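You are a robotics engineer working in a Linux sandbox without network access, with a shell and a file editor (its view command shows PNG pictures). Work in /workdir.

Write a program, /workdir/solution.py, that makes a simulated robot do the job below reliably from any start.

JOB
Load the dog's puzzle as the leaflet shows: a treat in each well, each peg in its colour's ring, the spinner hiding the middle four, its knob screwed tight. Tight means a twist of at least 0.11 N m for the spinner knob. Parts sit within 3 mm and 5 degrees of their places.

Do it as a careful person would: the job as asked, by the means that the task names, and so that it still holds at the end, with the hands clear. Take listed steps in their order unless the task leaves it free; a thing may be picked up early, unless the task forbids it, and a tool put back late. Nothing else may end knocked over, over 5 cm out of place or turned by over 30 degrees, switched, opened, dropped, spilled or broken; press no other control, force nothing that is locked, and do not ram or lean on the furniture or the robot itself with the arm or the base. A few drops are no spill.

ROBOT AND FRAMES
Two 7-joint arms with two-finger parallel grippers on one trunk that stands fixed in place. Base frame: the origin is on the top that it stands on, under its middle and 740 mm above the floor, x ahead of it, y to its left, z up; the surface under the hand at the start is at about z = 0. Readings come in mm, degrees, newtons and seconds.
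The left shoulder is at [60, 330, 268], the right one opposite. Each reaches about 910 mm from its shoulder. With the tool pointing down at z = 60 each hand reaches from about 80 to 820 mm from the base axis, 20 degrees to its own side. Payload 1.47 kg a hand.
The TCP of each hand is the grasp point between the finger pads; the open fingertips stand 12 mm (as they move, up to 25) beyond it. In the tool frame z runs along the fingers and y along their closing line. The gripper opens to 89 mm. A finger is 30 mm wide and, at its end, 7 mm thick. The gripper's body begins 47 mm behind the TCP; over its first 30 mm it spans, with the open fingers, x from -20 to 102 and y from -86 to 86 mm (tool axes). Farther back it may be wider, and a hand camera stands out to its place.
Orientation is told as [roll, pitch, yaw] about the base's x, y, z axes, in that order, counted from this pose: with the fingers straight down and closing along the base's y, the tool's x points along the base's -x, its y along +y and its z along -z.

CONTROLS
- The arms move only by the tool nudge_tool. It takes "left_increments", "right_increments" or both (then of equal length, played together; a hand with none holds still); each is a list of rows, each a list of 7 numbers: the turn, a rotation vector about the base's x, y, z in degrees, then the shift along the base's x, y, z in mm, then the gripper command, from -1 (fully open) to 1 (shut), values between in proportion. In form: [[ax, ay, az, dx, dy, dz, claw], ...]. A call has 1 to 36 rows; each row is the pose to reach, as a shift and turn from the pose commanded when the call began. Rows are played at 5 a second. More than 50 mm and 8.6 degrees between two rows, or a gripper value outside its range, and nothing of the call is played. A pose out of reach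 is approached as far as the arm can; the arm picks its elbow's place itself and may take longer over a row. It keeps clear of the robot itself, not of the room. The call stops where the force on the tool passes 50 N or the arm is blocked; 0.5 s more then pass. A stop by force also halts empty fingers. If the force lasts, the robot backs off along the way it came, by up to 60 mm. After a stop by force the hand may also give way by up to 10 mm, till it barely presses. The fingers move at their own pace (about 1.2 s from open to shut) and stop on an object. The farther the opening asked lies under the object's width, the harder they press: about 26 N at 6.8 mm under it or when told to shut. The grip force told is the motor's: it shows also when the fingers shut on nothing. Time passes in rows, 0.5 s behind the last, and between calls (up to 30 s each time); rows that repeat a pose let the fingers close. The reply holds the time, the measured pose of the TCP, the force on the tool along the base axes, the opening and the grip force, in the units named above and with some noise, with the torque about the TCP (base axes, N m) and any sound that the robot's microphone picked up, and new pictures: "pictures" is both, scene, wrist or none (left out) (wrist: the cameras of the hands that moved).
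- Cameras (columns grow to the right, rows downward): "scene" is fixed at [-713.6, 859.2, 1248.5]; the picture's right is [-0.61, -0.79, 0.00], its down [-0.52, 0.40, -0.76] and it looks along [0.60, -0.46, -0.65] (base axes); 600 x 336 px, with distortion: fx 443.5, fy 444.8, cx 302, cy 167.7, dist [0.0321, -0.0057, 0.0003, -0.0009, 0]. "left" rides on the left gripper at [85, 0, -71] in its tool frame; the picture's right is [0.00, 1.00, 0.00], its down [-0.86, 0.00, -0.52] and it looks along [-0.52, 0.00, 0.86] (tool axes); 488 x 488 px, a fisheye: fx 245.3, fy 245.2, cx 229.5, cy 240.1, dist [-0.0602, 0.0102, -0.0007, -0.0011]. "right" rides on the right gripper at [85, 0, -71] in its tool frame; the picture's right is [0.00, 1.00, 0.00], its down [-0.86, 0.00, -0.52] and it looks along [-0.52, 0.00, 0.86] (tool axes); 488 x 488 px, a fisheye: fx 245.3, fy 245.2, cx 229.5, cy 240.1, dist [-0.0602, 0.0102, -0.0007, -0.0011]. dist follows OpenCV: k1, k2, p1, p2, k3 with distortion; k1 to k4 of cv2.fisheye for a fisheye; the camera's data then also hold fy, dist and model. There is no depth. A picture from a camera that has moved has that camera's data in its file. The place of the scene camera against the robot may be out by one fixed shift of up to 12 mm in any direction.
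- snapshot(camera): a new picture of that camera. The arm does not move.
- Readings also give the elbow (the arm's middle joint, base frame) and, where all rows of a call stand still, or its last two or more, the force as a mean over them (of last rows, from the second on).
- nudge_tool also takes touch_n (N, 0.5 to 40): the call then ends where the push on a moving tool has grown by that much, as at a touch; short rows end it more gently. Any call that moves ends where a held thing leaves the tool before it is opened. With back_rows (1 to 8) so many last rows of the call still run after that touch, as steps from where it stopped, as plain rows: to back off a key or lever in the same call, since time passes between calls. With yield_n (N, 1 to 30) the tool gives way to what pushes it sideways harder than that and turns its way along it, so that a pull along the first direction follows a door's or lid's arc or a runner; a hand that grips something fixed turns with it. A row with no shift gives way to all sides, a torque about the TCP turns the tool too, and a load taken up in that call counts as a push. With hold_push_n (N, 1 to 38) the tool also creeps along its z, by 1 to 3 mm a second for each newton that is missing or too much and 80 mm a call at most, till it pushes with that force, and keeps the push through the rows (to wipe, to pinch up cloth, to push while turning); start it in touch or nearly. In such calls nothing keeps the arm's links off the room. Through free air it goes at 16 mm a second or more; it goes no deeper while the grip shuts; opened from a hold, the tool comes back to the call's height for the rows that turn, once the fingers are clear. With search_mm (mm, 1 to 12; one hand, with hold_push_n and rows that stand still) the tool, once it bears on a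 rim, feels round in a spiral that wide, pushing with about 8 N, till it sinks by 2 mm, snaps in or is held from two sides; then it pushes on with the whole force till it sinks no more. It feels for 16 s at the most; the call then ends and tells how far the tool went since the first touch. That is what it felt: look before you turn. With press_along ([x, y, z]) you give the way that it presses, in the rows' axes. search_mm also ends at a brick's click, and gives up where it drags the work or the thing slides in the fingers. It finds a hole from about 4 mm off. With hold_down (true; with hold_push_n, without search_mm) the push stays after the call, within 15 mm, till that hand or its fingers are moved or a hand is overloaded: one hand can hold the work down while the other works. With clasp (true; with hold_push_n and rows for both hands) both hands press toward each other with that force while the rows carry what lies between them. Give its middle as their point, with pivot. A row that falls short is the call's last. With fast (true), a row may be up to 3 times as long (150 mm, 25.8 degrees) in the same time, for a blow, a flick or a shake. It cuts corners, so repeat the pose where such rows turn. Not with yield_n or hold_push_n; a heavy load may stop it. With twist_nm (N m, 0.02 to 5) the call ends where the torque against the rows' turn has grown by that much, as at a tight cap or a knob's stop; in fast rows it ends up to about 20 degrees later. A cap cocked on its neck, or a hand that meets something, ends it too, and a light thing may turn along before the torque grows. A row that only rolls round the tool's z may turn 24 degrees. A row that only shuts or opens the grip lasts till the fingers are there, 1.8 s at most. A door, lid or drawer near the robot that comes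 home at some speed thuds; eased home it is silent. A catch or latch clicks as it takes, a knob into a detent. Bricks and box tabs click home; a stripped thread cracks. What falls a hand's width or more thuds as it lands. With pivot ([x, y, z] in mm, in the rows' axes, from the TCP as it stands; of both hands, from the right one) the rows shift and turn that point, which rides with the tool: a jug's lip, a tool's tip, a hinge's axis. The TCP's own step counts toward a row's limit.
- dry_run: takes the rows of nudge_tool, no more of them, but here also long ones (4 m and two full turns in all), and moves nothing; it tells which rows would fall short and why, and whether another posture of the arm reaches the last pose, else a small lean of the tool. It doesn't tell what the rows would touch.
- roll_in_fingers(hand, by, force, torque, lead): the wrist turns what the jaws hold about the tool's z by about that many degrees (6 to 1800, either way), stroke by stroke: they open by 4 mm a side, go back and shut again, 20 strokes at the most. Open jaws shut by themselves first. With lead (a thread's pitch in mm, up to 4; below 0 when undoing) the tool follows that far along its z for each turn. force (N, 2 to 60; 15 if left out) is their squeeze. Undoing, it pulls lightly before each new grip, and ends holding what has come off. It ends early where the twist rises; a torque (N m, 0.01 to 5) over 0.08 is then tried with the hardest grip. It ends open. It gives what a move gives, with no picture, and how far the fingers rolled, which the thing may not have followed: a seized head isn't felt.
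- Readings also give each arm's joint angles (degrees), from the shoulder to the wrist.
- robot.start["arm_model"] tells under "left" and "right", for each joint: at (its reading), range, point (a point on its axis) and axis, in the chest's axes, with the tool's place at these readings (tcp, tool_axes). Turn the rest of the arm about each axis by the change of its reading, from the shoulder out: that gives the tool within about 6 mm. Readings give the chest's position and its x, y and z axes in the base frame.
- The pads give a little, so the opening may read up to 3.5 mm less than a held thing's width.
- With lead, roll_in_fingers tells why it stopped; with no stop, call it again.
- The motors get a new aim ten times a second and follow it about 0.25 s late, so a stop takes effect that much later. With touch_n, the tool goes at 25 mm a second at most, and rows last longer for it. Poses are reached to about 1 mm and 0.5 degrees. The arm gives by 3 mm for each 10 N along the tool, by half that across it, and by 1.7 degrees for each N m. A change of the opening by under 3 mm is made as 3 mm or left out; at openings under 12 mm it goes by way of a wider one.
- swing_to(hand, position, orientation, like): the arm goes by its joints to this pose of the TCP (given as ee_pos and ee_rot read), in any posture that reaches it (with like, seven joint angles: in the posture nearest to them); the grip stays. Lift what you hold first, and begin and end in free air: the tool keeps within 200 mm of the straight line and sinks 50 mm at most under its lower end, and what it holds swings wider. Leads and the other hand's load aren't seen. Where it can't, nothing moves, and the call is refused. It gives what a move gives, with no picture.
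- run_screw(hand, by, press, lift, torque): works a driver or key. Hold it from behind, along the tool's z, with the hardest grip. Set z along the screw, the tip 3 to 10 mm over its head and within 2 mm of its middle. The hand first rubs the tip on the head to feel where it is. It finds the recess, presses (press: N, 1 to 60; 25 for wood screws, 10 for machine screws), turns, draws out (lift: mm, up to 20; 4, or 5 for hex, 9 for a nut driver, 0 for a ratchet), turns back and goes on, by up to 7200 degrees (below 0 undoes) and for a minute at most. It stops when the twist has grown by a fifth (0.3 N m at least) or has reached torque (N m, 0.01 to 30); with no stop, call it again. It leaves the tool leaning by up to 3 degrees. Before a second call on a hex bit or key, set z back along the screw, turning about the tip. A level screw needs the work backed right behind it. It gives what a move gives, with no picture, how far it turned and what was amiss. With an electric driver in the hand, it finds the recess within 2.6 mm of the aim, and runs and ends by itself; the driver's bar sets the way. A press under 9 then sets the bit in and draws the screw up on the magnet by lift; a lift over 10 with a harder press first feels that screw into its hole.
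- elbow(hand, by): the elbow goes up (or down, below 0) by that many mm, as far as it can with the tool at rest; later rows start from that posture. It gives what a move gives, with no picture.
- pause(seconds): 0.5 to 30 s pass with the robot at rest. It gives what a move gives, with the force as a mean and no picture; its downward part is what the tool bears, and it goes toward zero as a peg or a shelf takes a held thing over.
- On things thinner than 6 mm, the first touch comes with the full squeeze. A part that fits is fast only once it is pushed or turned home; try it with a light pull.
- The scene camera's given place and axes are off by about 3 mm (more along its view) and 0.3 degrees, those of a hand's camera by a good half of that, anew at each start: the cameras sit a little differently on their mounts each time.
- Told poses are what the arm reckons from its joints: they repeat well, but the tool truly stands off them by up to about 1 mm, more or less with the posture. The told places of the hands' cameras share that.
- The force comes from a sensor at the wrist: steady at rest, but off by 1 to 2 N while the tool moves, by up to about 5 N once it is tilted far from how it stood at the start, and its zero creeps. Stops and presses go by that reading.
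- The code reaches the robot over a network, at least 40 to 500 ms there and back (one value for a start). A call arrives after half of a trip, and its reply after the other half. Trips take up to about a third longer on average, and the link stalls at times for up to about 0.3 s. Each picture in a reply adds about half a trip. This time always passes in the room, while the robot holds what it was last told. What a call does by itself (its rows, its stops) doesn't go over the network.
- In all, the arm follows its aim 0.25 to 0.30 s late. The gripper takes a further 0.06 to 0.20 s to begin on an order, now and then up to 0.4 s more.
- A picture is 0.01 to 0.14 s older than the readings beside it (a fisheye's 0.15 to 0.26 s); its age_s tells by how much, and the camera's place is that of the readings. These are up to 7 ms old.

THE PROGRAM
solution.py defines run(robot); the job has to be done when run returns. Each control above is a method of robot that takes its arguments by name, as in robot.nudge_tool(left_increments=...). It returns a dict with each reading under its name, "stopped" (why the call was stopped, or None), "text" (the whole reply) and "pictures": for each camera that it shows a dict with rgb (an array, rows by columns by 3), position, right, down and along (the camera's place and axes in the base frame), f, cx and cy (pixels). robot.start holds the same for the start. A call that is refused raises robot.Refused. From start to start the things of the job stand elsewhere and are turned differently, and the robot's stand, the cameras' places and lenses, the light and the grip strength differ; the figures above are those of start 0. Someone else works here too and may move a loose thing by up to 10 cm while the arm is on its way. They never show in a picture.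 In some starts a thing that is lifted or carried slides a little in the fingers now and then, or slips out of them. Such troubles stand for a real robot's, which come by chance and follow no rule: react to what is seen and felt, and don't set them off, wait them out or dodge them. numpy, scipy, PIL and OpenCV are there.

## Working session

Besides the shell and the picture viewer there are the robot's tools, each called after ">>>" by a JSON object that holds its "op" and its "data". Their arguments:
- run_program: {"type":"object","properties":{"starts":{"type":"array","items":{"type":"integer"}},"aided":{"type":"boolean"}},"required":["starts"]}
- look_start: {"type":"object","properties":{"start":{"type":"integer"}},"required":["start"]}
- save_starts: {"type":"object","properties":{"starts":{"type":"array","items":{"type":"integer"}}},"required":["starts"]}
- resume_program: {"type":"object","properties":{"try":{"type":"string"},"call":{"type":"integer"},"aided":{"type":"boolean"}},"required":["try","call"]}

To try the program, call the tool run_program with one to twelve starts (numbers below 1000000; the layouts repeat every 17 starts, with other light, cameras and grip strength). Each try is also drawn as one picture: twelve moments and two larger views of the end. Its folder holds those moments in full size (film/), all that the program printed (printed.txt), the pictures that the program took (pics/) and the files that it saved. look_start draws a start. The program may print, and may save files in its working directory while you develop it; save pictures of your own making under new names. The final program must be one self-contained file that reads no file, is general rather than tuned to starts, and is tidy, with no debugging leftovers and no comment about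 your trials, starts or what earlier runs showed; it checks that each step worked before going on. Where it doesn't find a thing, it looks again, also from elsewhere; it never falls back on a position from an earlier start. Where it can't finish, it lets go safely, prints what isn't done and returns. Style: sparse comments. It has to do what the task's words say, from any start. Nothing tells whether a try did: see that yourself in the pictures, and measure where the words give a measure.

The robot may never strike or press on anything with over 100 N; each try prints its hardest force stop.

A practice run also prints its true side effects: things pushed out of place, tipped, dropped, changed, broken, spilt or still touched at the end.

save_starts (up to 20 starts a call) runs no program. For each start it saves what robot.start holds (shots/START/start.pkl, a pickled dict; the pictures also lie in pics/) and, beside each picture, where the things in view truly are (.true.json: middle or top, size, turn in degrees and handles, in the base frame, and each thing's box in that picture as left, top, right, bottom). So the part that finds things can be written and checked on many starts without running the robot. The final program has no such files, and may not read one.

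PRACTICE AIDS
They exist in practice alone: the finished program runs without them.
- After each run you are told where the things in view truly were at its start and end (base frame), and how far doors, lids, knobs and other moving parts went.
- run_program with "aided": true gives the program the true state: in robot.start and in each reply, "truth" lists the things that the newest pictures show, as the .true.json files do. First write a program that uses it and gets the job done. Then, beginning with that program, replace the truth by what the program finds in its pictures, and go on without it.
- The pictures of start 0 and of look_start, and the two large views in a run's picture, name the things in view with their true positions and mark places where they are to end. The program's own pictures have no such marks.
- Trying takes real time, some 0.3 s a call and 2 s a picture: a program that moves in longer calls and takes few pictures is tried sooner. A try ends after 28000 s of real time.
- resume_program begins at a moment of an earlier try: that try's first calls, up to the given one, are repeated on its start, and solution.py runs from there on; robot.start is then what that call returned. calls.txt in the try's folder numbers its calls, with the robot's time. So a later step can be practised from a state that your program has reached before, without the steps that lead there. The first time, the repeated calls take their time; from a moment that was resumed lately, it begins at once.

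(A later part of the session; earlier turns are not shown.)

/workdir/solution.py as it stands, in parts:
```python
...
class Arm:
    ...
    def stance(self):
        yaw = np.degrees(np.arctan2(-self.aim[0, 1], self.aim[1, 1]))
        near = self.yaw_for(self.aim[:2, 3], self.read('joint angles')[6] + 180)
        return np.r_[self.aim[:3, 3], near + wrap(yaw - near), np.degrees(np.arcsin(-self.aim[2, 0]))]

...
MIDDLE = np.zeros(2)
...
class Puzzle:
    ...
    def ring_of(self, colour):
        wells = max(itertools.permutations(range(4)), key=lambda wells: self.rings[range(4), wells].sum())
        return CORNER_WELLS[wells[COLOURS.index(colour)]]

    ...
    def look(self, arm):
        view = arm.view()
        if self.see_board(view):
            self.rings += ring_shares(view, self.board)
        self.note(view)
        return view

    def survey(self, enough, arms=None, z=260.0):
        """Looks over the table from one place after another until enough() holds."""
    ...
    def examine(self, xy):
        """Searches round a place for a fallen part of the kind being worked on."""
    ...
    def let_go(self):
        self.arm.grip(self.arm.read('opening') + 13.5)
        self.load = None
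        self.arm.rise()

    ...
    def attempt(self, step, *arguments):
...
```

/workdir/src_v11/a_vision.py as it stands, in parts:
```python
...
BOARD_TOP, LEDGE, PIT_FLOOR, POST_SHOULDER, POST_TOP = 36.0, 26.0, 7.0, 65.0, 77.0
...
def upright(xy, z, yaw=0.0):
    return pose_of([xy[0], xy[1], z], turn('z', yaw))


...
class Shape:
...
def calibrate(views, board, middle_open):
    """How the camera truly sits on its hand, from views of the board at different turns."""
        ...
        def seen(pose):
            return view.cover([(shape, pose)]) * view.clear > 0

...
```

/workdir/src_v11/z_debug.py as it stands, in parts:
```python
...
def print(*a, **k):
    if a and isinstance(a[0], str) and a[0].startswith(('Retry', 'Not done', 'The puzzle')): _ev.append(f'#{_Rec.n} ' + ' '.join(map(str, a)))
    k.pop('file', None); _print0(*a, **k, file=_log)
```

View /tmp/mid.png

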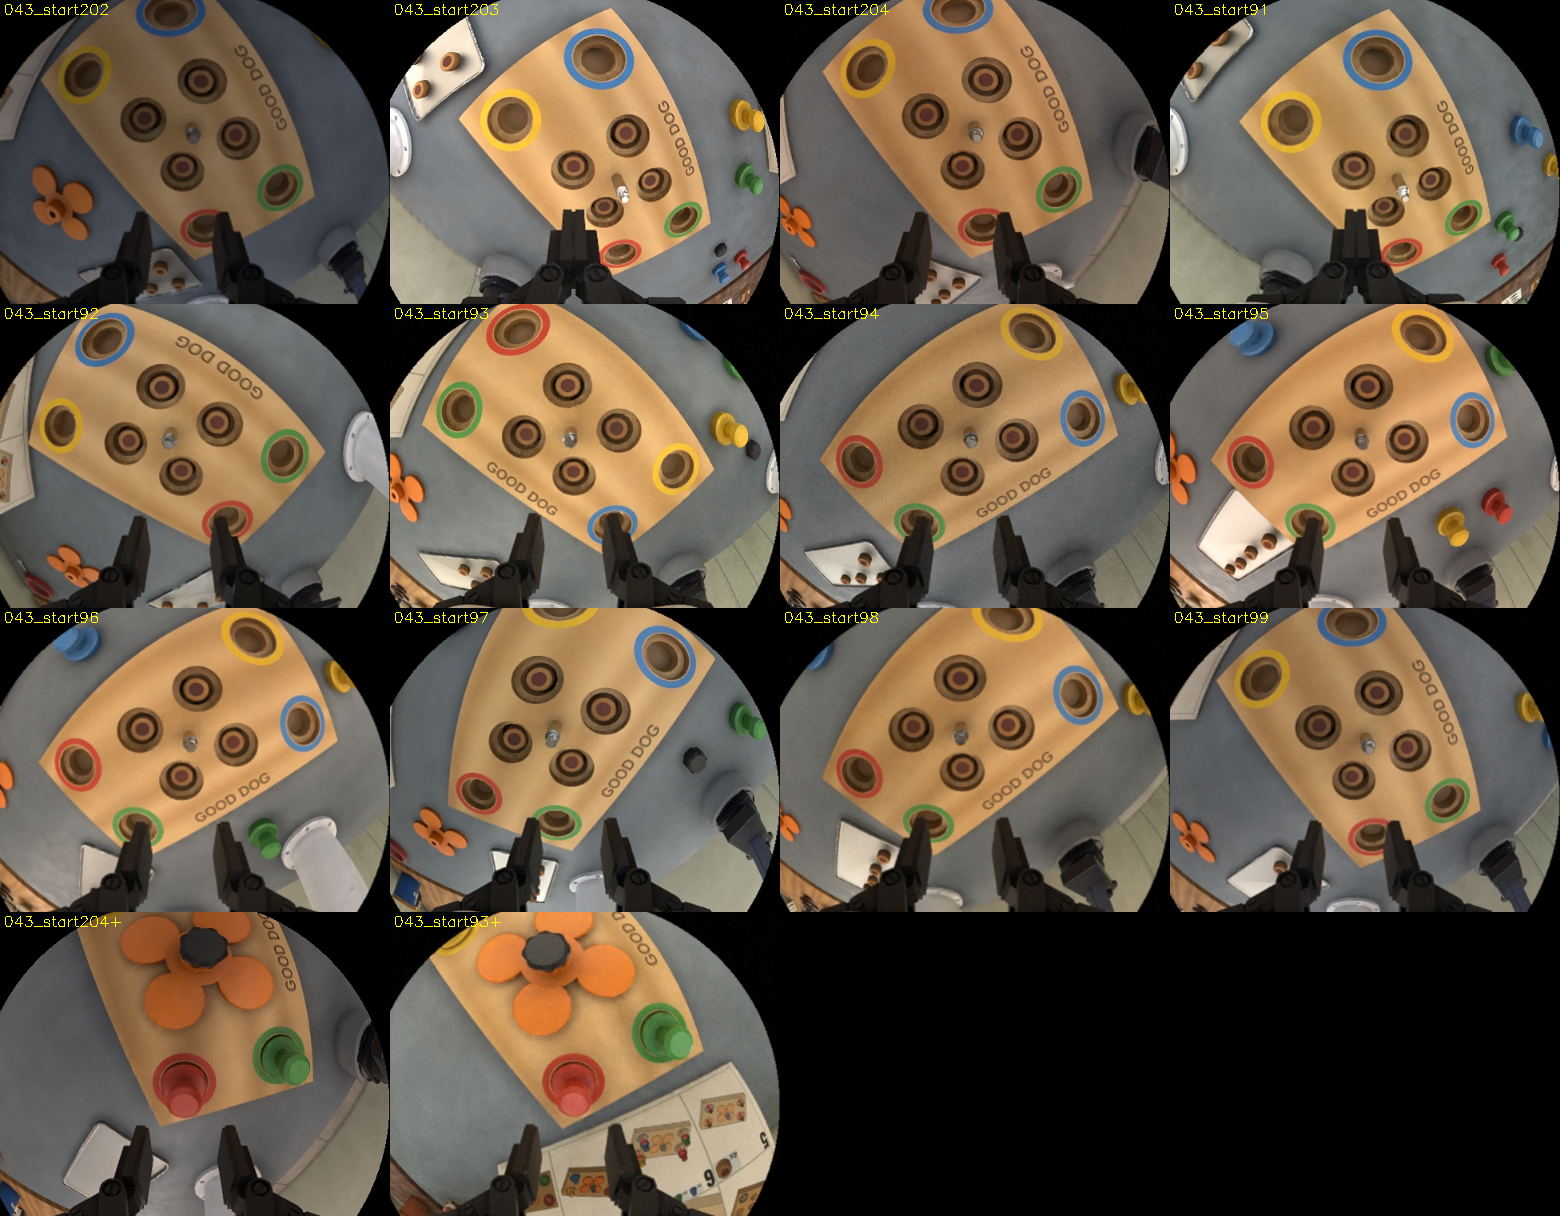

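>>> {"op": "run_program", "data": {"starts": [205,206,207,208,209,210,211,212,213,214,215,216]}}

```text
start 205: the program ran to its end; ended at 798 s after 348 calls; force stops 0; side effects: none; picture: runs/044_start205/film.png
truly, at the start (base frame, mm): dog puzzle board middle [268.0, -50.0, 39.0], turned -104.0 degrees; dog treat middle [178.0, 405.0, 12.0], turned -88.0 degrees; dog treat middle [176.0, 349.0, 12.0], turned -88.0 degrees; dog treat middle [182.0, 292.0, 12.0], turned -88.0 degrees; dog treat middle [180.0, 232.0, 12.0], turned -88.0 degrees; dog treat middle [236.0, 405.0, 12.0], turned -88.0 degrees; dog treat middle [235.0, 350.0, 12.0], turned -88.0 degrees; dog treat middle [239.0, 295.0, 12.0], turned -88.0 degrees; dog treat middle [239.0, 236.0, 12.0], turned -88.0 degrees; puzzle peg middle [212.0, -304.0, 26.0], turned -113.0 degrees; puzzle peg middle [481.0, 39.0, 26.0], turned -64.0 degrees; puzzle peg middle [482.0, -108.0, 26.0], turned -99.0 degrees; puzzle peg middle [471.0, -217.0, 26.0], turned -150.0 degrees; clover spinner middle [407.0, 368.0, 14.0], turned -166.0 degrees; spinner knob middle [339.0, -306.0, 10.0], turned 97.0 degrees; treat tin middle [208.0, 320.0, 5.0], turned -88.0 degrees
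truly, at the end (base frame, mm): dog puzzle board middle [268.0, -50.0, 39.0], turned -104.0 degrees; dog treat middle [191.0, -148.0, 16.0], turned -108.0 degrees; dog treat middle [246.0, 72.0, 16.0], turned -133.0 degrees; dog treat middle [346.0, 46.0, 16.0], turned 171.0 degrees; dog treat middle [292.0, -173.0, 16.0], turned 40.0 degrees; puzzle peg middle [347.0, 46.0, 52.0], turned 55.0 degrees; puzzle peg middle [290.0, -173.0, 52.0], turned 109.0 degrees; puzzle peg middle [246.0, 72.0, 52.0], turned 149.0 degrees; puzzle peg middle [190.0, -147.0, 52.0], turned 109.0 degrees; clover spinner middle [269.0, -51.0, 50.0], turned 166.0 degrees; spinner knob middle [268.0, -50.0, 75.0], turned 170.0 degrees; treat tin middle [208.0, 320.0, 5.0], turned -88.0 degrees; can of pet food middle [655.0, -555.0, 55.0], turned -115.0 degrees; dog lead middle [645.0, 476.0, 11.0], turned -75.0 degrees; can of pet food middle [685.0, -445.0, 55.0], turned -80.0 degrees
The puzzle is loaded.

start 206: the program ran to its end; ended at 714 s after 339 calls; force stops 0; side effects: none; picture: runs/044_start206/film.png
truly, at the start (base frame, mm): dog puzzle board middle [234.0, -97.0, 39.0], turned 15.0 degrees; dog treat middle [202.0, 306.0, 12.0], turned -82.0 degrees; dog treat middle [205.0, 251.0, 12.0], turned -82.0 degrees; dog treat middle [217.0, 194.0, 12.0], turned -82.0 degrees; dog treat middle [221.0, 135.0, 12.0], turned -82.0 degrees; dog treat middle [259.0, 312.0, 12.0], turned -82.0 degrees; dog treat middle [263.0, 257.0, 12.0], turned -82.0 degrees; dog treat middle [273.0, 203.0, 12.0], turned -82.0 degrees; dog treat middle [279.0, 145.0, 12.0], turned -82.0 degrees; puzzle peg middle [533.0, -415.0, 26.0], turned 173.0 degrees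; puzzle peg middle [267.0, -352.0, 26.0], turned -4.0 degrees; puzzle peg middle [450.0, -321.0, 26.0], turned 91.0 degrees; puzzle peg middle [487.0, -192.0, 26.0], turned -50.0 degrees; clover spinner middle [464.0, 210.0, 14.0], turned -131.0 degrees; spinner knob middle [199.0, -305.0, 10.0], turned 91.0 degrees; treat tin middle [240.0, 225.0, 5.0], turned -82.0 degrees
truly, at the end (base frame, mm): dog puzzle board middle [234.0, -97.0, 39.0], turned 15.0 degrees; dog treat middle [331.0, -19.0, 16.0], turned 161.0 degrees; dog treat middle [138.0, -176.0, 16.0], turned -6.0 degrees; puzzle peg middle [112.0, -75.0, 52.0], turned 65.0 degrees; puzzle peg middle [330.0, -18.0, 52.0], turned -178.0 degrees; puzzle peg middle [138.0, -175.0, 52.0], turned 138.0 degrees; puzzle peg middle [357.0, -120.0, 52.0], turned -126.0 degrees; clover spinner middle [235.0, -97.0, 50.0], turned -166.0 degrees; spinner knob middle [234.0, -97.0, 75.0], turned -175.0 degrees; treat tin middle [240.0, 225.0, 5.0], turned -82.0 degrees; dog lead middle [695.0, 376.0, 11.0], turned -75.0 degrees; fruit hopper middle [260.0, 825.0, 23.0], turned -90.0 degrees
The puzzle is loaded.

start 207: the program ran to its end; ended at 657 s after 344 calls; force stops 0; side effects: none; picture: runs/044_start207/film.png
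truly, at the start (base frame, mm): dog puzzle board middle [270.0, -77.0, 39.0], turned 16.0 degrees; dog treat middle [294.0, 360.0, 12.0], turned -92.0 degrees; dog treat middle [288.0, 305.0, 12.0], turned -92.0 degrees; dog treat middle [289.0, 247.0, 12.0], turned -92.0 degrees; dog treat middle [283.0, 188.0, 12.0], turned -92.0 degrees; dog treat middle [352.0, 356.0, 12.0], turned -92.0 degrees; dog treat middle [346.0, 301.0, 12.0], turned -92.0 degrees; dog treat middle [347.0, 245.0, 12.0], turned -92.0 degrees; dog treat middle [342.0, 187.0, 12.0], turned -92.0 degrees; puzzle peg middle [450.0, -262.0, 26.0], turned 14.0 degrees; puzzle peg middle [526.0, -256.0, 26.0], turned 127.0 degrees; puzzle peg middle [363.0, -270.0, 26.0], turned 96.0 degrees; puzzle peg middle [225.0, -348.0, 26.0], turned 124.0 degrees; clover spinner middle [487.0, 225.0, 14.0], turned -169.0 degrees; spinner knob middle [465.0, -328.0, 10.0], turned -70.0 degrees; treat tin middle [317.0, 273.0, 5.0], turned -92.0 degrees
truly, at the end (base frame, mm): dog puzzle board middle [270.0, -77.0, 39.0], turned 16.0 degrees; dog treat middle [147.0, -58.0, 16.0], turned 124.0 degrees; dog treat middle [364.0, 4.0, 16.0], turned 103.0 degrees; dog treat middle [393.0, -96.0, 16.0], turned -49.0 degrees; dog treat middle [176.0, -158.0, 16.0], turned 65.0 degrees; puzzle peg middle [147.0, -58.0, 52.0], turned -143.0 degrees; puzzle peg middle [364.0, 4.0, 52.0], turned -94.0 degrees; puzzle peg middle [176.0, -158.0, 52.0], turned 1.0 degrees; puzzle peg middle [392.0, -96.0, 52.0], turned -80.0 degrees; clover spinner middle [270.0, -77.0, 50.0], turned 106.0 degrees; spinner knob middle [270.0, -77.0, 75.0], turned 31.0 degrees; treat tin middle [317.0, 273.0, 5.0], turned -92.0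 degrees; dog lead middle [695.0, 426.0, 11.0], turned -75.0 degrees
The puzzle is loaded.

start 208: the program ran to its end; ended at 879 s after 500 calls; force stops 0; side effects: none; picture: runs/044_start208/film.png
truly, at the start (base frame, mm): dog puzzle board middle [337.0, -26.0, 39.0], turned 171.0 degrees; dog treat middle [256.0, 381.0, 12.0], turned -84.0 degrees; dog treat middle [258.0, 326.0, 12.0], turned -84.0 degrees; dog treat middle [267.0, 268.0, 12.0], turned -84.0 degrees; dog treat middle [270.0, 209.0, 12.0], turned -84.0 degrees; dog treat middle [314.0, 385.0, 12.0], turned -84.0 degrees; dog treat middle [316.0, 330.0, 12.0], turned -84.0 degrees; dog treat middle [325.0, 275.0, 12.0], turned -84.0 degrees; dog treat middle [328.0, 217.0, 12.0], turned -84.0 degrees; puzzle peg middle [544.0, -378.0, 26.0], turned -70.0 degrees; puzzle peg middle [323.0, -206.0, 26.0], turned 96.0 degrees; puzzle peg middle [211.0, -295.0, 26.0], turned 80.0 degrees; puzzle peg middle [451.0, -285.0, 26.0], turned -73.0 degrees; clover spinner middle [495.0, 288.0, 14.0], turned -132.0 degrees; spinner knob middle [321.0, -405.0, 10.0], turned 19.0 degrees; treat tin middle [292.0, 298.0, 5.0], turned -84.0 degrees
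truly, at the end (base frame, mm): dog puzzle board middle [336.0, -26.0, 39.0], turned 170.0 degrees; dog treat middle [219.0, -58.0, 16.0], turned -34.0 degrees; dog treat middle [439.0, -96.0, 16.0], turned -106.0 degrees; puzzle peg middle [544.0, -378.0, 26.0], turned -70.0 degrees; puzzle peg middle [161.0, -274.0, 20.0], turned -7.0 degrees; puzzle peg middle [457.0, 7.0, 52.0], turned -118.0 degrees; puzzle peg middle [233.0, 44.0, 52.0], turned 122.0 degrees; clover spinner middle [336.0, -26.0, 50.0], turned 170.0 degrees; spinner knob middle [336.0, -26.0, 75.0], turned 75.0 degrees; treat tin middle [292.0, 298.0, 5.0], turned -84.0 degrees; dog lead middle [695.0, 426.0, 11.0], turned -75.0 degrees
Retrying: it is not in the fingers
Retrying: out of reach
Retrying: out of reach
Retrying: not where it was
Retrying: not where it was
Retrying: not where it was
Retrying: not where it was
Retrying: not where it was
Not done: the yellow peg, the red peg, the turn of the spinner

start 209: the program ran to its end; ended at 679 s after 354 calls; force stops 0; side effects: none; picture: runs/044_start209/film.png
truly, at the start (base frame, mm): dog puzzle board middle [331.0, 81.0, 39.0], turned -5.0 degrees; dog treat middle [216.0, 467.0, 12.0], turned -77.0 degrees; dog treat middle [225.0, 412.0, 12.0], turned -77.0 degrees; dog treat middle [241.0, 356.0, 12.0], turned -77.0 degrees; dog treat middle [251.0, 298.0, 12.0], turned -77.0 degrees; dog treat middle [273.0, 478.0, 12.0], turned -77.0 degrees; dog treat middle [282.0, 423.0, 12.0], turned -77.0 degrees; dog treat middle [297.0, 370.0, 12.0], turned -77.0 degrees; dog treat middle [308.0, 313.0, 12.0], turned -77.0 degrees; puzzle peg middle [399.0, -355.0, 26.0], turned 53.0 degrees; puzzle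 peg middle [425.0, -123.0, 26.0], turned 133.0 degrees; puzzle peg middle [338.0, -100.0, 26.0], turned -146.0 degrees; puzzle peg middle [313.0, -298.0, 26.0], turned -120.0 degrees; clover spinner middle [472.0, 392.0, 14.0], turned 132.0 degrees; spinner knob middle [527.0, -155.0, 10.0], turned 127.0 degrees; fruit hopper middle [260.0, 975.0, 23.0], turned -90.0 degrees
truly, at the end (base frame, mm): dog puzzle board middle [331.0, 81.0, 39.0], turned -5.0 degrees; dog treat middle [447.0, 121.0, 16.0], turned 104.0 degrees; dog treat middle [223.0, 141.0, 16.0], turned -125.0 degrees; dog treat middle [214.0, 39.0, 16.0], turned -71.0 degrees; puzzle peg middle [223.0, 142.0, 52.0], turned -92.0 degrees; puzzle peg middle [214.0, 38.0, 52.0], turned 92.0 degrees; puzzle peg middle [440.0, 20.0, 52.0], turned -115.0 degrees; clover spinner middle [331.0, 80.0, 50.0], turned 86.0 degrees; spinner knob middle [331.0, 81.0, 75.0], turned 165.0 degrees; treat tin middle [262.0, 389.0, 5.0], turned -77.0 degrees; can of pet food middle [705.0, -505.0, 55.0], turned -115.0 degrees
The puzzle is loaded.

start 210: the program ran to its end; ended at 773 s after 355 calls; force stops 0; side effects: none; picture: runs/044_start210/film.png
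truly, at the start (base frame, mm): dog puzzle board middle [269.0, 19.0, 39.0], turned 80.0 degrees; dog treat middle [251.0, 483.0, 12.0], turned -105.0 degrees; dog treat middle [233.0, 430.0, 12.0], turned -105.0 degrees; dog treat middle [222.0, 374.0, 12.0], turned -105.0 degrees; dog treat middle [204.0, 317.0, 12.0], turned -105.0 degrees; dog treat middle [306.0, 466.0, 12.0], turned -105.0 degrees; dog treat middle [289.0, 414.0, 12.0], turned -105.0 degrees; dog treat middle [278.0, 360.0, 12.0], turned -105.0 degrees; dog treat middle [261.0, 304.0, 12.0], turned -105.0 degrees; puzzle peg middle [319.0, -372.0, 26.0], turned 144.0 degrees; puzzle peg middle [529.0, -209.0, 26.0], turned 116.0 degrees; puzzle peg middle [365.0, -229.0, 26.0], turned 111.0 degrees; puzzle peg middle [465.0, -79.0, 26.0], turned 95.0 degrees; clover spinner middle [468.0, 369.0, 14.0], turned 69.0 degrees; spinner knob middle [389.0, -316.0, 10.0], turned -171.0 degrees; leaflet middle [687.0, 99.0, 133.0], turned -89.0 degrees
truly, at the end (base frame, mm): dog puzzle board middle [269.0, 18.0, 39.0], turned 80.0 degrees; dog treat middle [238.0, 139.0, 16.0], turned -131.0 degrees; dog treat middle [299.0, -101.0, 16.0], turned 1.0 degrees; puzzle peg middle [198.0, -84.0, 52.0], turned -56.0 degrees; puzzle peg middle [238.0, 139.0, 52.0], turned -29.0 degrees; puzzle peg middle [300.0, -101.0, 52.0], turned 57.0 degrees; puzzle peg middle [341.0, 120.0, 52.0], turned 113.0 degrees; clover spinner middle [269.0, 18.0, 50.0], turned -10.0 degrees; spinner knob middle [269.0, 18.0, 75.0], turned -91.0 degrees; treat tin middle [256.0, 393.0, 5.0], turned -105.0 degrees; can of pet food middle [705.0, -505.0, 55.0], turned -115.0 degrees
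The puzzle is loaded.

start 211: the program ran to its end; ended at 689 s after 359 calls; force stops 0; side effects: none; picture: runs/044_start211/film.png
truly, at the start (base frame, mm): dog puzzle board middle [364.0, -245.0, 39.0], turned -20.0 degrees; dog treat middle [248.0, 157.0, 12.0], turned -119.0 degrees; dog treat middle [218.0, 111.0, 12.0], turned -119.0 degrees; dog treat middle [193.0, 59.0, 12.0], turned -119.0 degrees; dog treat middle [160.0, 9.0, 12.0], turned -119.0 degrees; dog treat middle [298.0, 127.0, 12.0], turned -119.0 degrees; dog treat middle [268.0, 81.0, 12.0], turned -119.0 degrees; dog treat middle [243.0, 32.0, 12.0], turned -119.0 degrees; dog treat middle [212.0, -18.0, 12.0], turned -119.0 degrees; puzzle peg middle [480.0, -439.0, 26.0], turned -158.0 degrees; puzzle peg middle [131.0, -565.0, 26.0], turned -3.0 degrees; puzzle peg middle [329.0, -462.0, 26.0], turned -98.0 degrees; puzzle peg middle [241.0, -522.0, 26.0], turned -138.0 degrees; clover spinner middle [515.0, 71.0, 14.0], turned -133.0 degrees; spinner knob middle [231.0, -591.0, 10.0], turned -150.0 degrees; treat tin middle [230.0, 70.0, 5.0], turned -119.0 degrees
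truly, at the end (base frame, mm): dog puzzle board middle [364.0, -245.0, 39.0], turned -20.0 degrees; dog treat middle [275.0, -158.0, 16.0], turned 128.0 degrees; dog treat middle [240.0, -257.0, 16.0], turned 62.0 degrees; dog treat middle [487.0, -234.0, 16.0], turned -159.0 degrees; dog treat middle [406.0, -226.0, 16.0], turned 12.0 degrees; dog treat middle [453.0, -332.0, 16.0], turned 50.0 degrees; dog treat middle [344.0, -204.0, 16.0], turned -122.0 degrees; dog treat middle [383.0, -287.0, 16.0], turned -121.0 degrees; dog treat middle [322.0, -265.0, 16.0], turned 105.0 degrees; puzzle peg middle [275.0, -159.0, 52.0], turned 59.0 degrees; puzzle peg middle [487.0, -235.0, 52.0], turned -38.0 degrees; puzzle peg middle [240.0, -256.0, 52.0], turned 70.0 degrees; puzzle peg middle [454.0, -332.0, 52.0], turned -151.0 degrees; clover spinner middle [364.0, -245.0, 50.0], turned -110.0 degrees; spinner knob middle [364.0, -245.0, 75.0], turned 16.0 degrees; fruit hopper middle [260.0, 675.0, 23.0], turned -90.0 degrees
Retrying: not where it was
The puzzle is loaded.

start 212: the program ran to its end; ended at 784 s after 396 calls; force stops 0; side effects: none; picture: runs/044_start212/film.png
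truly, at the start (base frame, mm): dog puzzle board middle [352.0, 10.0, 39.0], turned -170.0 degrees; dog treat middle [301.0, 479.0, 12.0], turned -123.0 degrees; dog treat middle [267.0, 434.0, 12.0], turned -123.0 degrees; dog treat middle [239.0, 384.0, 12.0], turned -123.0 degrees; dog treat middle [204.0, 336.0, 12.0], turned -123.0 degrees; dog treat middle [348.0, 446.0, 12.0], turned -123.0 degrees; dog treat middle [316.0, 401.0, 12.0], turned -123.0 degrees; dog treat middle [288.0, 353.0, 12.0], turned -123.0 degrees; dog treat middle [254.0, 306.0, 12.0], turned -123.0 degrees; puzzle peg middle [361.0, -342.0, 26.0], turned -42.0 degrees; puzzle peg middle [239.0, -167.0, 26.0], turned -55.0 degrees; puzzle peg middle [308.0, -250.0, 26.0], turned 14.0 degrees; puzzle peg middle [381.0, -211.0, 26.0], turned -72.0 degrees; clover spinner middle [494.0, 305.0, 14.0], turned 6.0 degrees; spinner knob middle [168.0, -225.0, 10.0], turned 66.0 degrees; leaflet middle [651.0, 6.0, 133.0], turned -85.0 degrees
truly, at the end (base frame, mm): dog puzzle board middle [352.0, 10.0, 39.0], turned -170.0 degrees; dog treat middle [473.0, -21.0, 16.0], turned 110.0 degrees; puzzle peg middle [473.0, -21.0, 52.0], turned 127.0 degrees; puzzle peg middle [251.0, -60.0, 52.0], turned -142.0 degrees; puzzle peg middle [454.0, 81.0, 52.0], turned 43.0 degrees; puzzle peg middle [232.0, 41.0, 52.0], turned -52.0 degrees; clover spinner middle [352.0, 10.0, 50.0], turned -80.0 degrees; spinner knob middle [352.0, 10.0, 75.0], turned 160.0 degrees; treat tin middle [277.0, 392.0, 5.0], turned -123.0 degrees; can of pet food middle [705.0, -505.0, 55.0], turned -115.0 degrees
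Retrying: it is not seated
The puzzle is loaded.

start 213: the program ran to its end; ended at 685 s after 335 calls; force stops 0; side effects: none; picture: runs/044_start213/film.png
truly, at the start (base frame, mm): dog puzzle board middle [333.0, -16.0, 39.0], turned -95.0 degrees; dog treat middle [317.0, 446.0, 12.0], turned -115.0 degrees; dog treat middle [290.0, 397.0, 12.0], turned -115.0 degrees; dog treat middle [270.0, 343.0, 12.0], turned -115.0 degrees; dog treat middle [241.0, 291.0, 12.0], turned -115.0 degrees; dog treat middle [369.0, 420.0, 12.0], turned -115.0 degrees; dog treat middle [343.0, 371.0, 12.0], turned -115.0 degrees; dog treat middle [322.0, 320.0, 12.0], turned -115.0 degrees; dog treat middle [295.0, 268.0, 12.0], turned -115.0 degrees; puzzle peg middle [422.0, -257.0, 26.0], turned -172.0 degrees; puzzle peg middle [252.0, -238.0, 26.0], turned 44.0 degrees; puzzle peg middle [320.0, -406.0, 26.0], turned -54.0 degrees; puzzle peg middle [504.0, -160.0, 26.0], turned -132.0 degrees; clover spinner middle [536.0, 376.0, 14.0], turned 177.0 degrees; spinner knob middle [528.0, -296.0, 10.0], turned 5.0 degrees; treat tin middle [306.0, 357.0, 5.0], turned -115.0 degrees
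truly, at the end (base frame, mm): dog puzzle board middle [333.0, -16.0, 39.0], turned -95.0 degrees; dog treat middle [272.0, -123.0, 16.0], turned 71.0 degrees; dog treat middle [395.0, 92.0, 16.0], turned 106.0 degrees; dog treat middle [291.0, 101.0, 16.0], turned -141.0 degrees; puzzle peg middle [375.0, -133.0, 52.0], turned 136.0 degrees; puzzle peg middle [271.0, -123.0, 52.0], turned 132.0 degrees; clover spinner middle [333.0, -15.0, 50.0], turned 85.0 degrees; spinner knob middle [333.0, -16.0, 75.0], turned 76.0 degrees; treat tin middle [306.0, 357.0, 5.0], turned -115.0 degrees; dog lead middle [695.0, 476.0, 11.0], turned -75.0 degrees; can of pet food middle [705.0, -555.0, 55.0], turned -115.0 degrees
The puzzle is loaded.

start 214: the program ran to its end; ended at 662 s after 338 calls; force stops 0; side effects: none; picture: runs/044_start214/film.png
truly, at the start (base frame, mm): dog puzzle board middle [340.0, 35.0, 39.0], turned -90.0 degrees; dog treat middle [289.0, 419.0, 12.0], turned -88.0 degrees; dog treat middle [286.0, 364.0, 12.0], turned -88.0 degrees; dog treat middle [292.0, 307.0, 12.0], turned -88.0 degrees; dog treat middle [290.0, 247.0, 12.0], turned -88.0 degrees; dog treat middle [346.0, 419.0, 12.0], turned -88.0 degrees; dog treat middle [345.0, 364.0, 12.0], turned -88.0 degrees; dog treat middle [349.0, 309.0, 12.0], turned -88.0 degrees; dog treat middle [349.0, 251.0, 12.0], turned -88.0 degrees; puzzle peg middle [133.0, -84.0, 26.0], turned 169.0 degrees; puzzle peg middle [152.0, 0.0, 26.0], turned -46.0 degrees; puzzle peg middle [328.0, -184.0, 26.0], turned -9.0 degrees; puzzle peg middle [507.0, 54.0, 26.0], turned -38.0 degrees; clover spinner middle [510.0, 316.0, 14.0], turned -85.0 degrees; spinner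 knob middle [511.0, -98.0, 10.0], turned 38.0 degrees; leaflet middle [674.0, -79.0, 133.0], turned -89.0 degrees
truly, at the end (base frame, mm): dog puzzle board middle [340.0, 35.0, 39.0], turned -90.0 degrees; puzzle peg middle [392.0, 149.0, 52.0], turned 0.0 degrees; puzzle peg middle [392.0, -78.0, 52.0], turned 138.0 degrees; puzzle peg middle [288.0, 148.0, 52.0], turned -125.0 degrees; puzzle peg middle [289.0, -78.0, 52.0], turned 82.0 degrees; clover spinner middle [340.0, 35.0, 50.0], turned -90.0 degrees; spinner knob middle [340.0, 35.0, 75.0], turned 72.0 degrees; treat tin middle [318.0, 335.0, 5.0], turned -88.0 degrees
The puzzle is loaded.

start 215: the program ran to its end; ended at 614 s after 346 calls; force stops 0; side effects: none; picture: runs/044_start215/film.png
truly, at the start (base frame, mm): dog puzzle board middle [345.0, -256.0, 39.0], turned -91.0 degrees; dog treat middle [134.0, 121.0, 12.0], turned -62.0 degrees; dog treat middle [157.0, 71.0, 12.0], turned -62.0 degrees; dog treat middle [188.0, 22.0, 12.0], turned -62.0 degrees; dog treat middle [213.0, -32.0, 12.0], turned -62.0 degrees; dog treat middle [186.0, 147.0, 12.0], turned -62.0 degrees; dog treat middle [209.0, 97.0, 12.0], turned -62.0 degrees; dog treat middle [238.0, 50.0, 12.0], turned -62.0 degrees; dog treat middle [263.0, -2.0, 12.0], turned -62.0 degrees; puzzle peg middle [426.0, -542.0, 26.0], turned -6.0 degrees; puzzle peg middle [310.0, -481.0, 26.0], turned -131.0 degrees; puzzle peg middle [164.0, -261.0, 26.0], turned -141.0 degrees; puzzle peg middle [514.0, -233.0, 26.0], turned 37.0 degrees; clover spinner middle [540.0, 54.0, 14.0], turned -179.0 degrees; spinner knob middle [540.0, -369.0, 10.0], turned 145.0 degrees; leaflet middle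 [684.0, -265.0, 133.0], turned -90.0 degrees
truly, at the end (base frame, mm): dog puzzle board middle [345.0, -256.0, 39.0], turned -91.0 degrees; dog treat middle [295.0, -142.0, 16.0], turned -111.0 degrees; dog treat middle [395.0, -370.0, 16.0], turned 86.0 degrees; dog treat middle [378.0, -223.0, 16.0], turned -114.0 degrees; dog treat middle [314.0, -289.0, 16.0], turned 173.0 degrees; dog treat middle [399.0, -144.0, 16.0], turned -54.0 degrees; dog treat middle [292.0, -368.0, 16.0], turned -144.0 degrees; dog treat middle [313.0, -223.0, 16.0], turned 149.0 degrees; dog treat middle [378.0, -289.0, 16.0], turned -72.0 degrees; puzzle peg middle [399.0, -145.0, 52.0], turned -157.0 degrees; puzzle peg middle [396.0, -370.0, 52.0], turned 34.0 degrees; puzzle peg middle [295.0, -143.0, 52.0], turned 130.0 degrees; puzzle peg middle [292.0, -368.0, 52.0], turned -45.0 degrees; clover spinner middle [346.0, -256.0, 50.0], turned 179.0 degrees; spinner knob middle [345.0, -256.0, 75.0], turned -67.0 degrees; fruit hopper middle [260.0, 675.0, 23.0], turned -90.0 degrees
The puzzle is loaded.

start 216: the program ran to its end; ended at 790 s after 383 calls; force stops 0; side effects: none; picture: runs/044_start216/film.png
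truly, at the start (base frame, mm): dog puzzle board middle [290.0, 35.0, 39.0], turned -90.0 degrees; dog treat middle [169.0, 480.0, 12.0], turned -76.0 degrees; dog treat middle [179.0, 426.0, 12.0], turned -76.0 degrees; dog treat middle [197.0, 371.0, 12.0], turned -76.0 degrees; dog treat middle [207.0, 312.0, 12.0], turned -76.0 degrees; dog treat middle [226.0, 493.0, 12.0], turned -76.0 degrees; dog treat middle [236.0, 439.0, 12.0], turned -76.0 degrees; dog treat middle [252.0, 386.0, 12.0], turned -76.0 degrees; dog treat middle [264.0, 329.0, 12.0], turned -76.0 degrees; puzzle peg middle [305.0, -198.0, 26.0], turned 96.0 degrees; puzzle peg middle [328.0, -321.0, 26.0], turned 162.0 degrees; puzzle peg middle [87.0, -109.0, 26.0], turned -99.0 degrees; puzzle peg middle [457.0, -45.0, 26.0], turned 173.0 degrees; clover spinner middle [429.0, 332.0, 14.0], turned -117.0 degrees; spinner knob middle [116.0, -8.0, 10.0], turned -120.0 degrees; leaflet middle [634.0, 35.0, 133.0], turned -90.0 degrees
truly, at the end (base frame, mm): dog puzzle board middle [290.0, 35.0, 39.0], turned -90.0 degrees; dog treat middle [343.0, 148.0, 16.0], turned -175.0 degrees; puzzle peg middle [342.0, 148.0, 52.0], turned -172.0 degrees; puzzle peg middle [342.0, -78.0, 52.0], turned 141.0 degrees; puzzle peg middle [238.0, 148.0, 52.0], turned 142.0 degrees; puzzle peg middle [238.0, -78.0, 52.0], turned -90.0 degrees; clover spinner middle [290.0, 35.0, 50.0], turned -180.0 degrees; spinner knob middle [290.0, 35.0, 75.0], turned 36.0 degrees; treat tin middle [216.0, 404.0, 5.0], turned -76.0 degrees; can of pet food middle [655.0, -505.0, 55.0], turned -115.0 degrees; dog lead middle [645.0, 526.0, 11.0], turned -75.0 degrees; can of pet food middle [685.0, -395.0,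 55.0], turned -80.0 degrees
Retrying: not where it was
The puzzle is loaded.
```

```bash
cd /workdir; awk 'NR>=280' runs/044_start208/calls.txt | awk '{n=substr($4,1,3); if(n==p && n=="dry"){c++} else {if(c)printf "(+%d dry) ",c; c=0; printf "%s:%s:%s ", $1,int($2),n}; p=n} END{print ""}' | fold -w 220; python3 - <<'E'
import json,glob,re,cv2,numpy as np
fs=sorted([f for f in glob.glob('/workdir/runs/044_start208/pics/*.png') if 'scene' not in f], key=lambda s:int(re.findall(r'/(\d+)_[a-z]+\.png',s)[0]))
t=[]
fs=fs[-40:]
for f in fs:
    d=json.load(open(f[:-3]+'json')); print(f.split('/')[-1][:-4], [round(v) for v in d['position']], end='; ')
for f in fs[:16]:
    im=cv2.resize(cv2.imread(f)[:400],(366,300)); cv2.putText(im,f.split('/')[-1][:-4],(3,14),0,0.5,(0,255,255),1); t.append(im)
cv2.imwrite('/tmp/m.png',np.vstack([np.hstack(t[i:i+4]) for i in range(0,16,4)]))
E
```

```text
280:565:nud 281:565:sna 282:567:nud 283:567:dry (+1 dry) 285:574:nud 286:574:sna 287:575:nud 288:575:sna 289:579:nud 290:580:nud 291:582:nud 292:582:sna 293:584:nud 294:585:nud 295:589:nud 296:590:nud 297:590:dry 298:592
:nud 299:592:sna 300:594:nud 301:594:nud 302:595:sna 303:597:nud 304:599:nud 305:599:sna 306:601:nud 307:601:dry 308:601:nud 309:603:nud 310:605:nud 311:605:sna 312:610:nud 313:611:sna 314:615:nud 315:615:sna 316:617:dry
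 (+2 dry) 319:625:nud 320:626:nud 321:626:dry (+32 dry) 354:632:nud 355:634:nud 356:634:sna 357:640:nud 358:640:sna 359:645:nud 360:645:sna 361:646:dry (+2 dry) 364:655:nud 365:658:nud 366:658:dry (+4 dry) 371:660:elb 37
2:661:dry (+1 dry) 374:662:nud 375:662:dry (+25 dry) 401:666:nud 402:668:nud 403:668:sna 404:673:nud 405:673:sna 406:678:nud 407:679:sna 408:687:nud 409:688:nud 410:690:nud 411:690:sna 412:692:nud 413:694:nud 414:694:sna
 415:696:nud 416:699:nud 417:699:sna 418:703:nud 419:706:nud 420:706:sna 421:706:dry 422:712:nud 423:712:sna 424:714:nud 425:718:nud 426:724:nud 427:725:nud 428:726:nud 429:730:nud 430:730:sna 431:732:nud 432:734:nud 433
:734:sna 434:736:nud 435:739:nud 436:739:sna 437:742:nud 438:746:nud 439:746:sna 440:746:dry 441:753:nud 442:753:sna 443:754:nud 444:760:nud 445:765:nud 446:766:nud 447:767:nud 448:771:nud 449:771:sna 450:773:nud 451:775
:nud 452:775:sna 453:777:nud 454:781:nud 455:781:sna 456:784:nud 457:787:nud 458:787:sna 459:788:dry 460:793:nud 461:794:sna 462:795:nud 463:799:nud 464:805:nud 465:806:nud 466:807:nud 467:811:nud 468:811:sna 469:813:nud
 470:815:nud 471:815:sna 472:817:nud 473:820:nud 474:820:sna 475:823:nud 476:826:nud 477:827:sna 478:827:dry 479:833:nud 480:833:sna 481:834:nud 482:839:nud 483:844:nud 484:845:nud 485:846:nud 486:850:nud 487:850:sna 488
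:852:nud 489:854:nud 490:854:sna 491:856:nud 492:859:nud 493:859:sna 494:863:nud 495:866:nud 496:866:sna 497:866:dry 498:873:nud 499:873:sna 500:878:nud 
323_right [360, 43, 190]; 326_right [359, 42, 139]; 330_right [360, 41, 189]; 337_right [253, -157, 215]; 340_right [253, -157, 158]; 343_right [255, -156, 123]; 349_right [254, -156, 216]; 352_right [401, -168, 215]; 354_right [317, -290, 216]; 395_right [336, -366, 215]; 397_right [386, -504, 215]; 400_right [240, -479, 215]; 443_right [291, -370, 216]; 445_right [404, -464, 216]; 447_right [266, -516, 216]; 452_left [249, 300, 331]; 455_right [251, -301, 331]; 458_left [244, 110, 332]; 461_right [246, -110, 330]; 464_right [233, -184, 175]; 472_left [249, 301, 331]; 475_right [250, -300, 330]; 478_left [244, 109, 330]; 481_right [245, -109, 331]; 484_right [264, -232, 175]; 492_left [250, 302, 331]; 495_right [251, -301, 330]; 498_left [245, 110, 330]; 501_right [246, -110, 330]; 504_right [231, -184, 175]; 512_left [249, 301, 331]; 515_right [251, -300, 331]; 518_left [244, 110, 330]; 521_right [246, -109, 330]; 524_right [232, -184, 175]; 532_left [249, 301, 331]; 535_right [251, -300, 331]; 538_left [244, 109, 331]; 541_right [245, -109, 331]; 544_right [263, -232, 175]; 
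```

View /tmp/m.png

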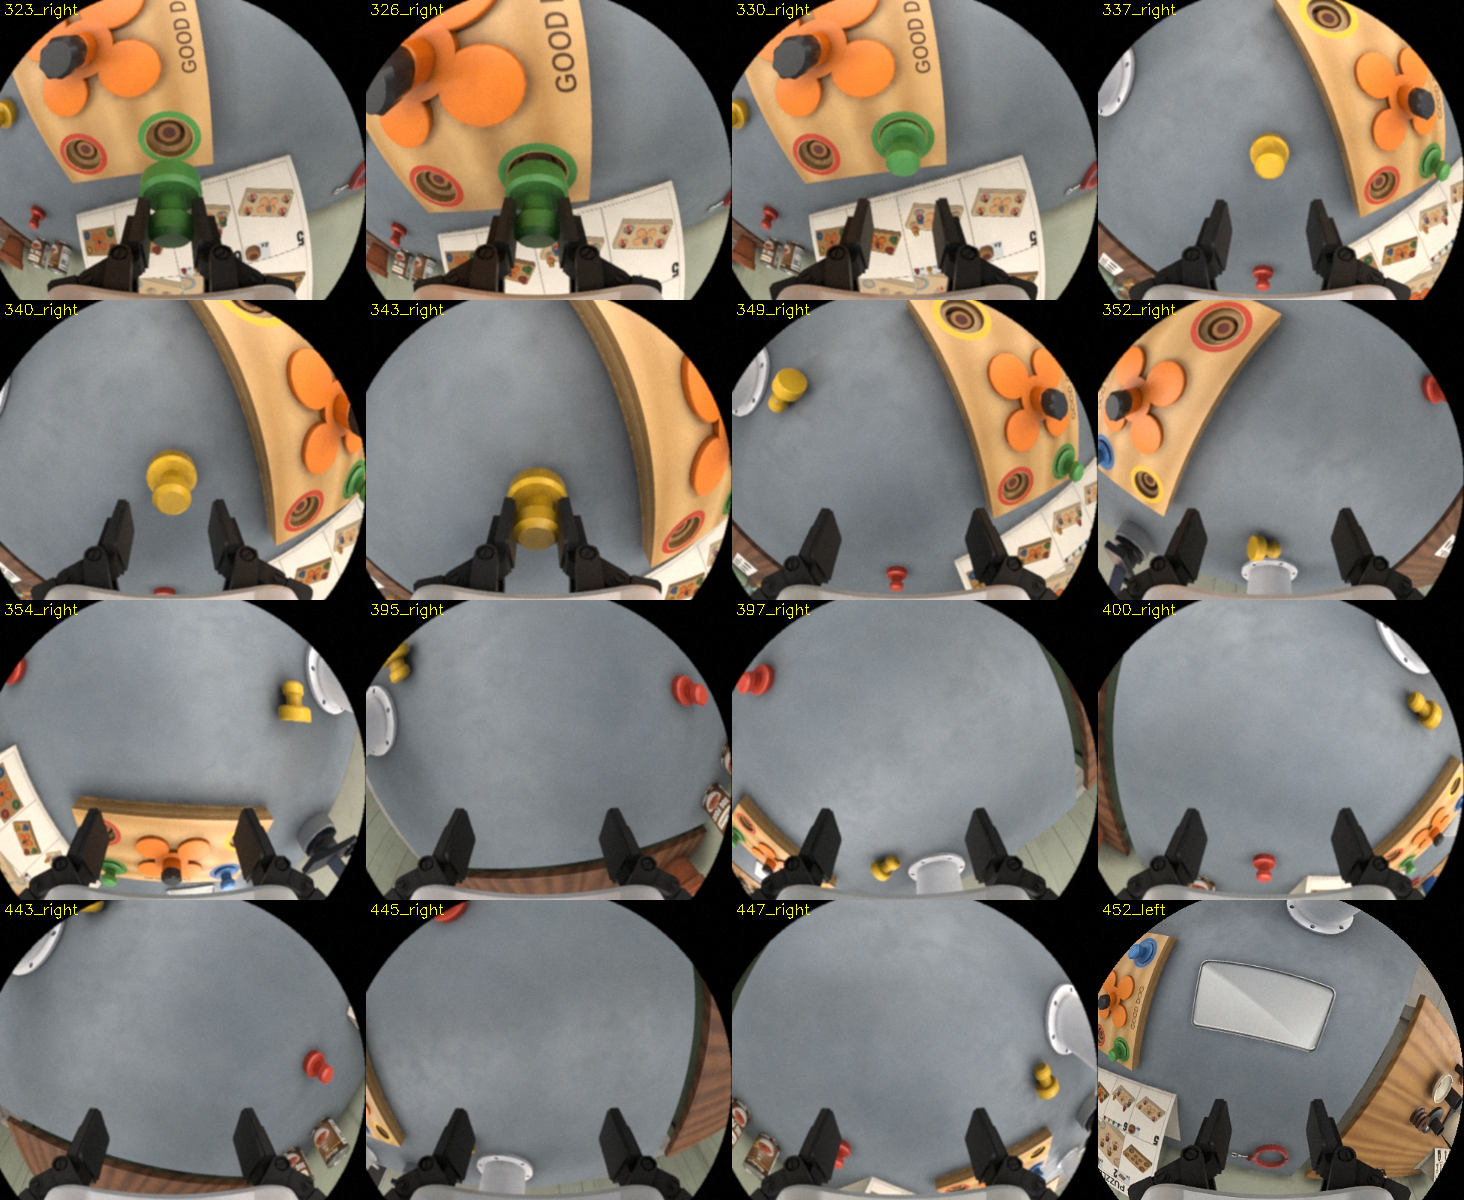

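```bash
cd /workdir; sed -n '/^def spot_part/,/^def spot_knob/p;/^def fit_stray/,/^def find_in_well/p' src/a_vision.py; cat > src/x_resume2.py <<'E'

# ---- practice harness: goes on with the pegs after a slip
def _work(self):
    self.fitted = {'spinner': upright(MIDDLE, BOARD_TOP), 'knob': upright(MIDDLE, POST_SHOULDER)}
    self.arm = self.arms[1]; at = self.arm.stance()[:2]
    self.let_go(); self.look(self.arm); self.survey(lambda: self.board is not None)
    for arm in self.arms: self.calibrate(arm)
    for _ in range(2): self.look(self.arm)
    for c in DONE: self.fitted[c] = upright(self.ring_of(c), LEDGE); self.seen[c] = []
    self.kind = TODO[0]; self.seen[self.kind] = []; self.examine(at)
    return [c for c in TODO if not self.attempt(self.put_peg, c)]
Puzzle.work = _work
E
./build.sh; cat src/x_resume2.py >> solution.py; echo "DONE=['blue','green']; TODO=['yellow']; TRIES=4" >> solution.py
```

```text
def spot_part(view, kind):
    """Poses at which a peg or the spinner seems to stand on the table, the likeliest last."""
    shape, found = SHAPES[kind], []
    period = SYMMETRY.get(kind)
    for centre, blob in view.blobs(shape.colour, 40):
        xy = view.on_level(centre, 7 if kind == 'spinner' else 0.42 * shape.height)[:2]
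        if not in_workspace(xy):
            continue

        def seen(pose):
            return view.cover([(shape, pose)]) * view.clear > 0

        def overlap(pose):
            cover = seen(pose)
            return np.sum(cover & blob) / np.sum(cover | blob)
        if not 0.55 < blob.sum() / max(seen(upright(xy, 0)).sum(), 1) < 1.6:
            continue
        pose = max((upright(xy, 0, yaw) for yaw in (np.arange(0, period, period / 9) if period else [0])), key=overlap)
        pose, match = fit(shape, pose, [view], (15, 15, 0, 0, 0, 20 if period else 0))
        if match > 0.55 and overlap(pose) > 0.68 and on_table(view, shape, pose):
            found.append((match * overlap(pose), pose))
    return [pose for _, pose in sorted(found, key=lambda entry: entry[0])]


def spot_rounds(view, kind, floor):
    """(score, xy) of the places where something like a treat or the knob stands out all round from its ground."""
    cell, found = 2.0, []
    x, y = np.meshgrid(np.arange(20, 700, cell), np.arange(-450, 450, cell) + view.eye[1])
    shade = np.where(view.clear[..., None] > 0, np.log(view.rgb + 8), np.nan).astype(np.float32)
    foot, top = (view.project(np.stack([x, y, np.full(x.shape, floor + z)], -1)) for z in (2, 16))
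    levels, score = [view.sample(shade, pixels) for pixels in (foot, top)], 0
    for way in heading(np.arange(0, 360, 22.5)):
        def at(level, radius):
            return np.roll(level, -np.round(way * radius / cell).astype(int), (1, 0))
        if kind == 'knob':
            steps = [(at(level, 19.5) - at(level, 13.5)).mean(-1) / 0.15 for level in levels]
        else:
            steps = [np.linalg.norm(at(level, 17) - at(level, 7), axis=-1) / 0.2 - 1 for level in levels]
        beyond = (x - view.eye[0]) * way[0] + (y - view.eye[1]) * way[1] > 0
        score = score + np.nan_to_num(np.clip(np.where(beyond, steps[1], steps[0]), -1, 1)) / 16
    score = cv2.blur(score, (3, 3)) * cv2.erode(view.sample(view.mask(SHAPES[kind].colour) * view.clear, top), np.ones((5, 5)))
    while score.max() > 0.6 and len(found) < 25:
        best = np.unravel_index(score.argmax(), score.shape)
        found.append((score[best], np.array([x[best], y[best]])))
        score[np.hypot(x - x[best], y - y[best]) < 22] = 0
    return found


def spot_knob(view):
def fit_stray(kind, point, views, board, others):
    """The pose of a part with its middle near this point, in any attitude, and how well it matches."""
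    shape = SHAPES[kind]
    middle, leans = STRAY_GUESSES[kind]
    pivot, spin = np.array([0, 0, middle]), SYMMETRY.get(kind, 0)
    rotations = [turn('zyz', [twist, lean, azimuth]) for lean in leans for azimuth in range(0, 360 if lean % 180 else 1, 45)
                 for twist in range(0, spin or 1, 30)]
    spread = (10, 10, 10, 25, 25, 25)
    rough = [fit(shape, pose_of(point - r @ pivot, r), views, spread, (9, 5, 3), others, pivot=pivot) for r in rotations]
    rough.sort(key=lambda result: -result[1] - 0.2 * (kind in COLOURS and can_rest(kind, result[0], board)))
    fits = [fit(shape, pose, views, spread, (5, 3, 2), others, pivot=pivot) for pose, _ in rough[:4]]
    return best_of([(None, 0)] + [(pose, match) for pose, match in fits if can_rest(kind, pose, board)])


def find_stray(kind, views, board, others, columns):
    """The pose of a fallen part, or None. What stands in the (x, y, radius, top) columns is known."""
    points = [point for point in stray_points(kind, views, board)
              if kind not in ('treat', 'knob') or all(apart(point, c) > c[2] or point[2] > c[3] for c in columns)]
    pose, match = best_of([(None, 0)] + [fit_stray(kind, point, views, board, others) for point in points[:10]])
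    if match < 0.71:
        return None
    if kind == 'treat' and lean_of(pose) > 90:
        pose = pose @ pose_of([0, 0, SHAPES[kind].height], turn('x', 180))
    return pose if lean_of(pose) > 6 else upright(pose[:2, 3], pose[2, 3], yaw_of(pose))


def find_in_well(views, well, others):
```

>>> {"op": "resume_program", "data": {"try": "044_start208", "call": 308}}

```text
start 208: the program ran to its end; ended at 780 s after 182 calls; force stops 0; side effects: none; picture: runs/045_start208/film.png
truly, at the start (base frame, mm): dog puzzle board middle [337.0, -26.0, 39.0], turned 171.0 degrees; dog treat middle [256.0, 381.0, 12.0], turned -84.0 degrees; dog treat middle [258.0, 326.0, 12.0], turned -84.0 degrees; dog treat middle [267.0, 268.0, 12.0], turned -84.0 degrees; dog treat middle [270.0, 209.0, 12.0], turned -84.0 degrees; dog treat middle [314.0, 385.0, 12.0], turned -84.0 degrees; dog treat middle [316.0, 330.0, 12.0], turned -84.0 degrees; dog treat middle [325.0, 275.0, 12.0], turned -84.0 degrees; dog treat middle [328.0, 217.0, 12.0], turned -84.0 degrees; puzzle peg middle [544.0, -378.0, 26.0], turned -70.0 degrees; puzzle peg middle [323.0, -206.0, 26.0], turned 96.0 degrees; puzzle peg middle [211.0, -295.0, 26.0], turned 80.0 degrees; puzzle peg middle [451.0, -285.0, 26.0], turned -73.0 degrees; clover spinner middle [495.0, 288.0, 14.0], turned -132.0 degrees; spinner knob middle [321.0, -405.0, 10.0], turned 19.0 degrees; treat tin middle [292.0, 298.0, 5.0], turned -84.0 degrees
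truly, at the end (base frame, mm): dog puzzle board middle [336.0, -26.0, 39.0], turned 170.0 degrees; dog treat middle [219.0, -58.0, 16.0], turned -34.0 degrees; dog treat middle [439.0, -96.0, 16.0], turned -106.0 degrees; puzzle peg middle [544.0, -378.0, 26.0], turned -70.0 degrees; puzzle peg middle [161.0, -274.0, 20.0], turned -7.0 degrees; puzzle peg middle [457.0, 7.0, 52.0], turned -118.0 degrees; puzzle peg middle [233.0, 44.0, 52.0], turned 122.0 degrees; clover spinner middle [336.0, -26.0, 50.0], turned 170.0 degrees; spinner knob middle [336.0, -26.0, 75.0], turned 75.0 degrees; treat tin middle [292.0, 298.0, 5.0], turned -84.0 degrees; dog lead middle [695.0, 426.0, 11.0], turned -75.0 degrees
#68 out of reach
#113 out of reach
#158 out of reach
#181 not where it was
#182 Not done: yellow
```

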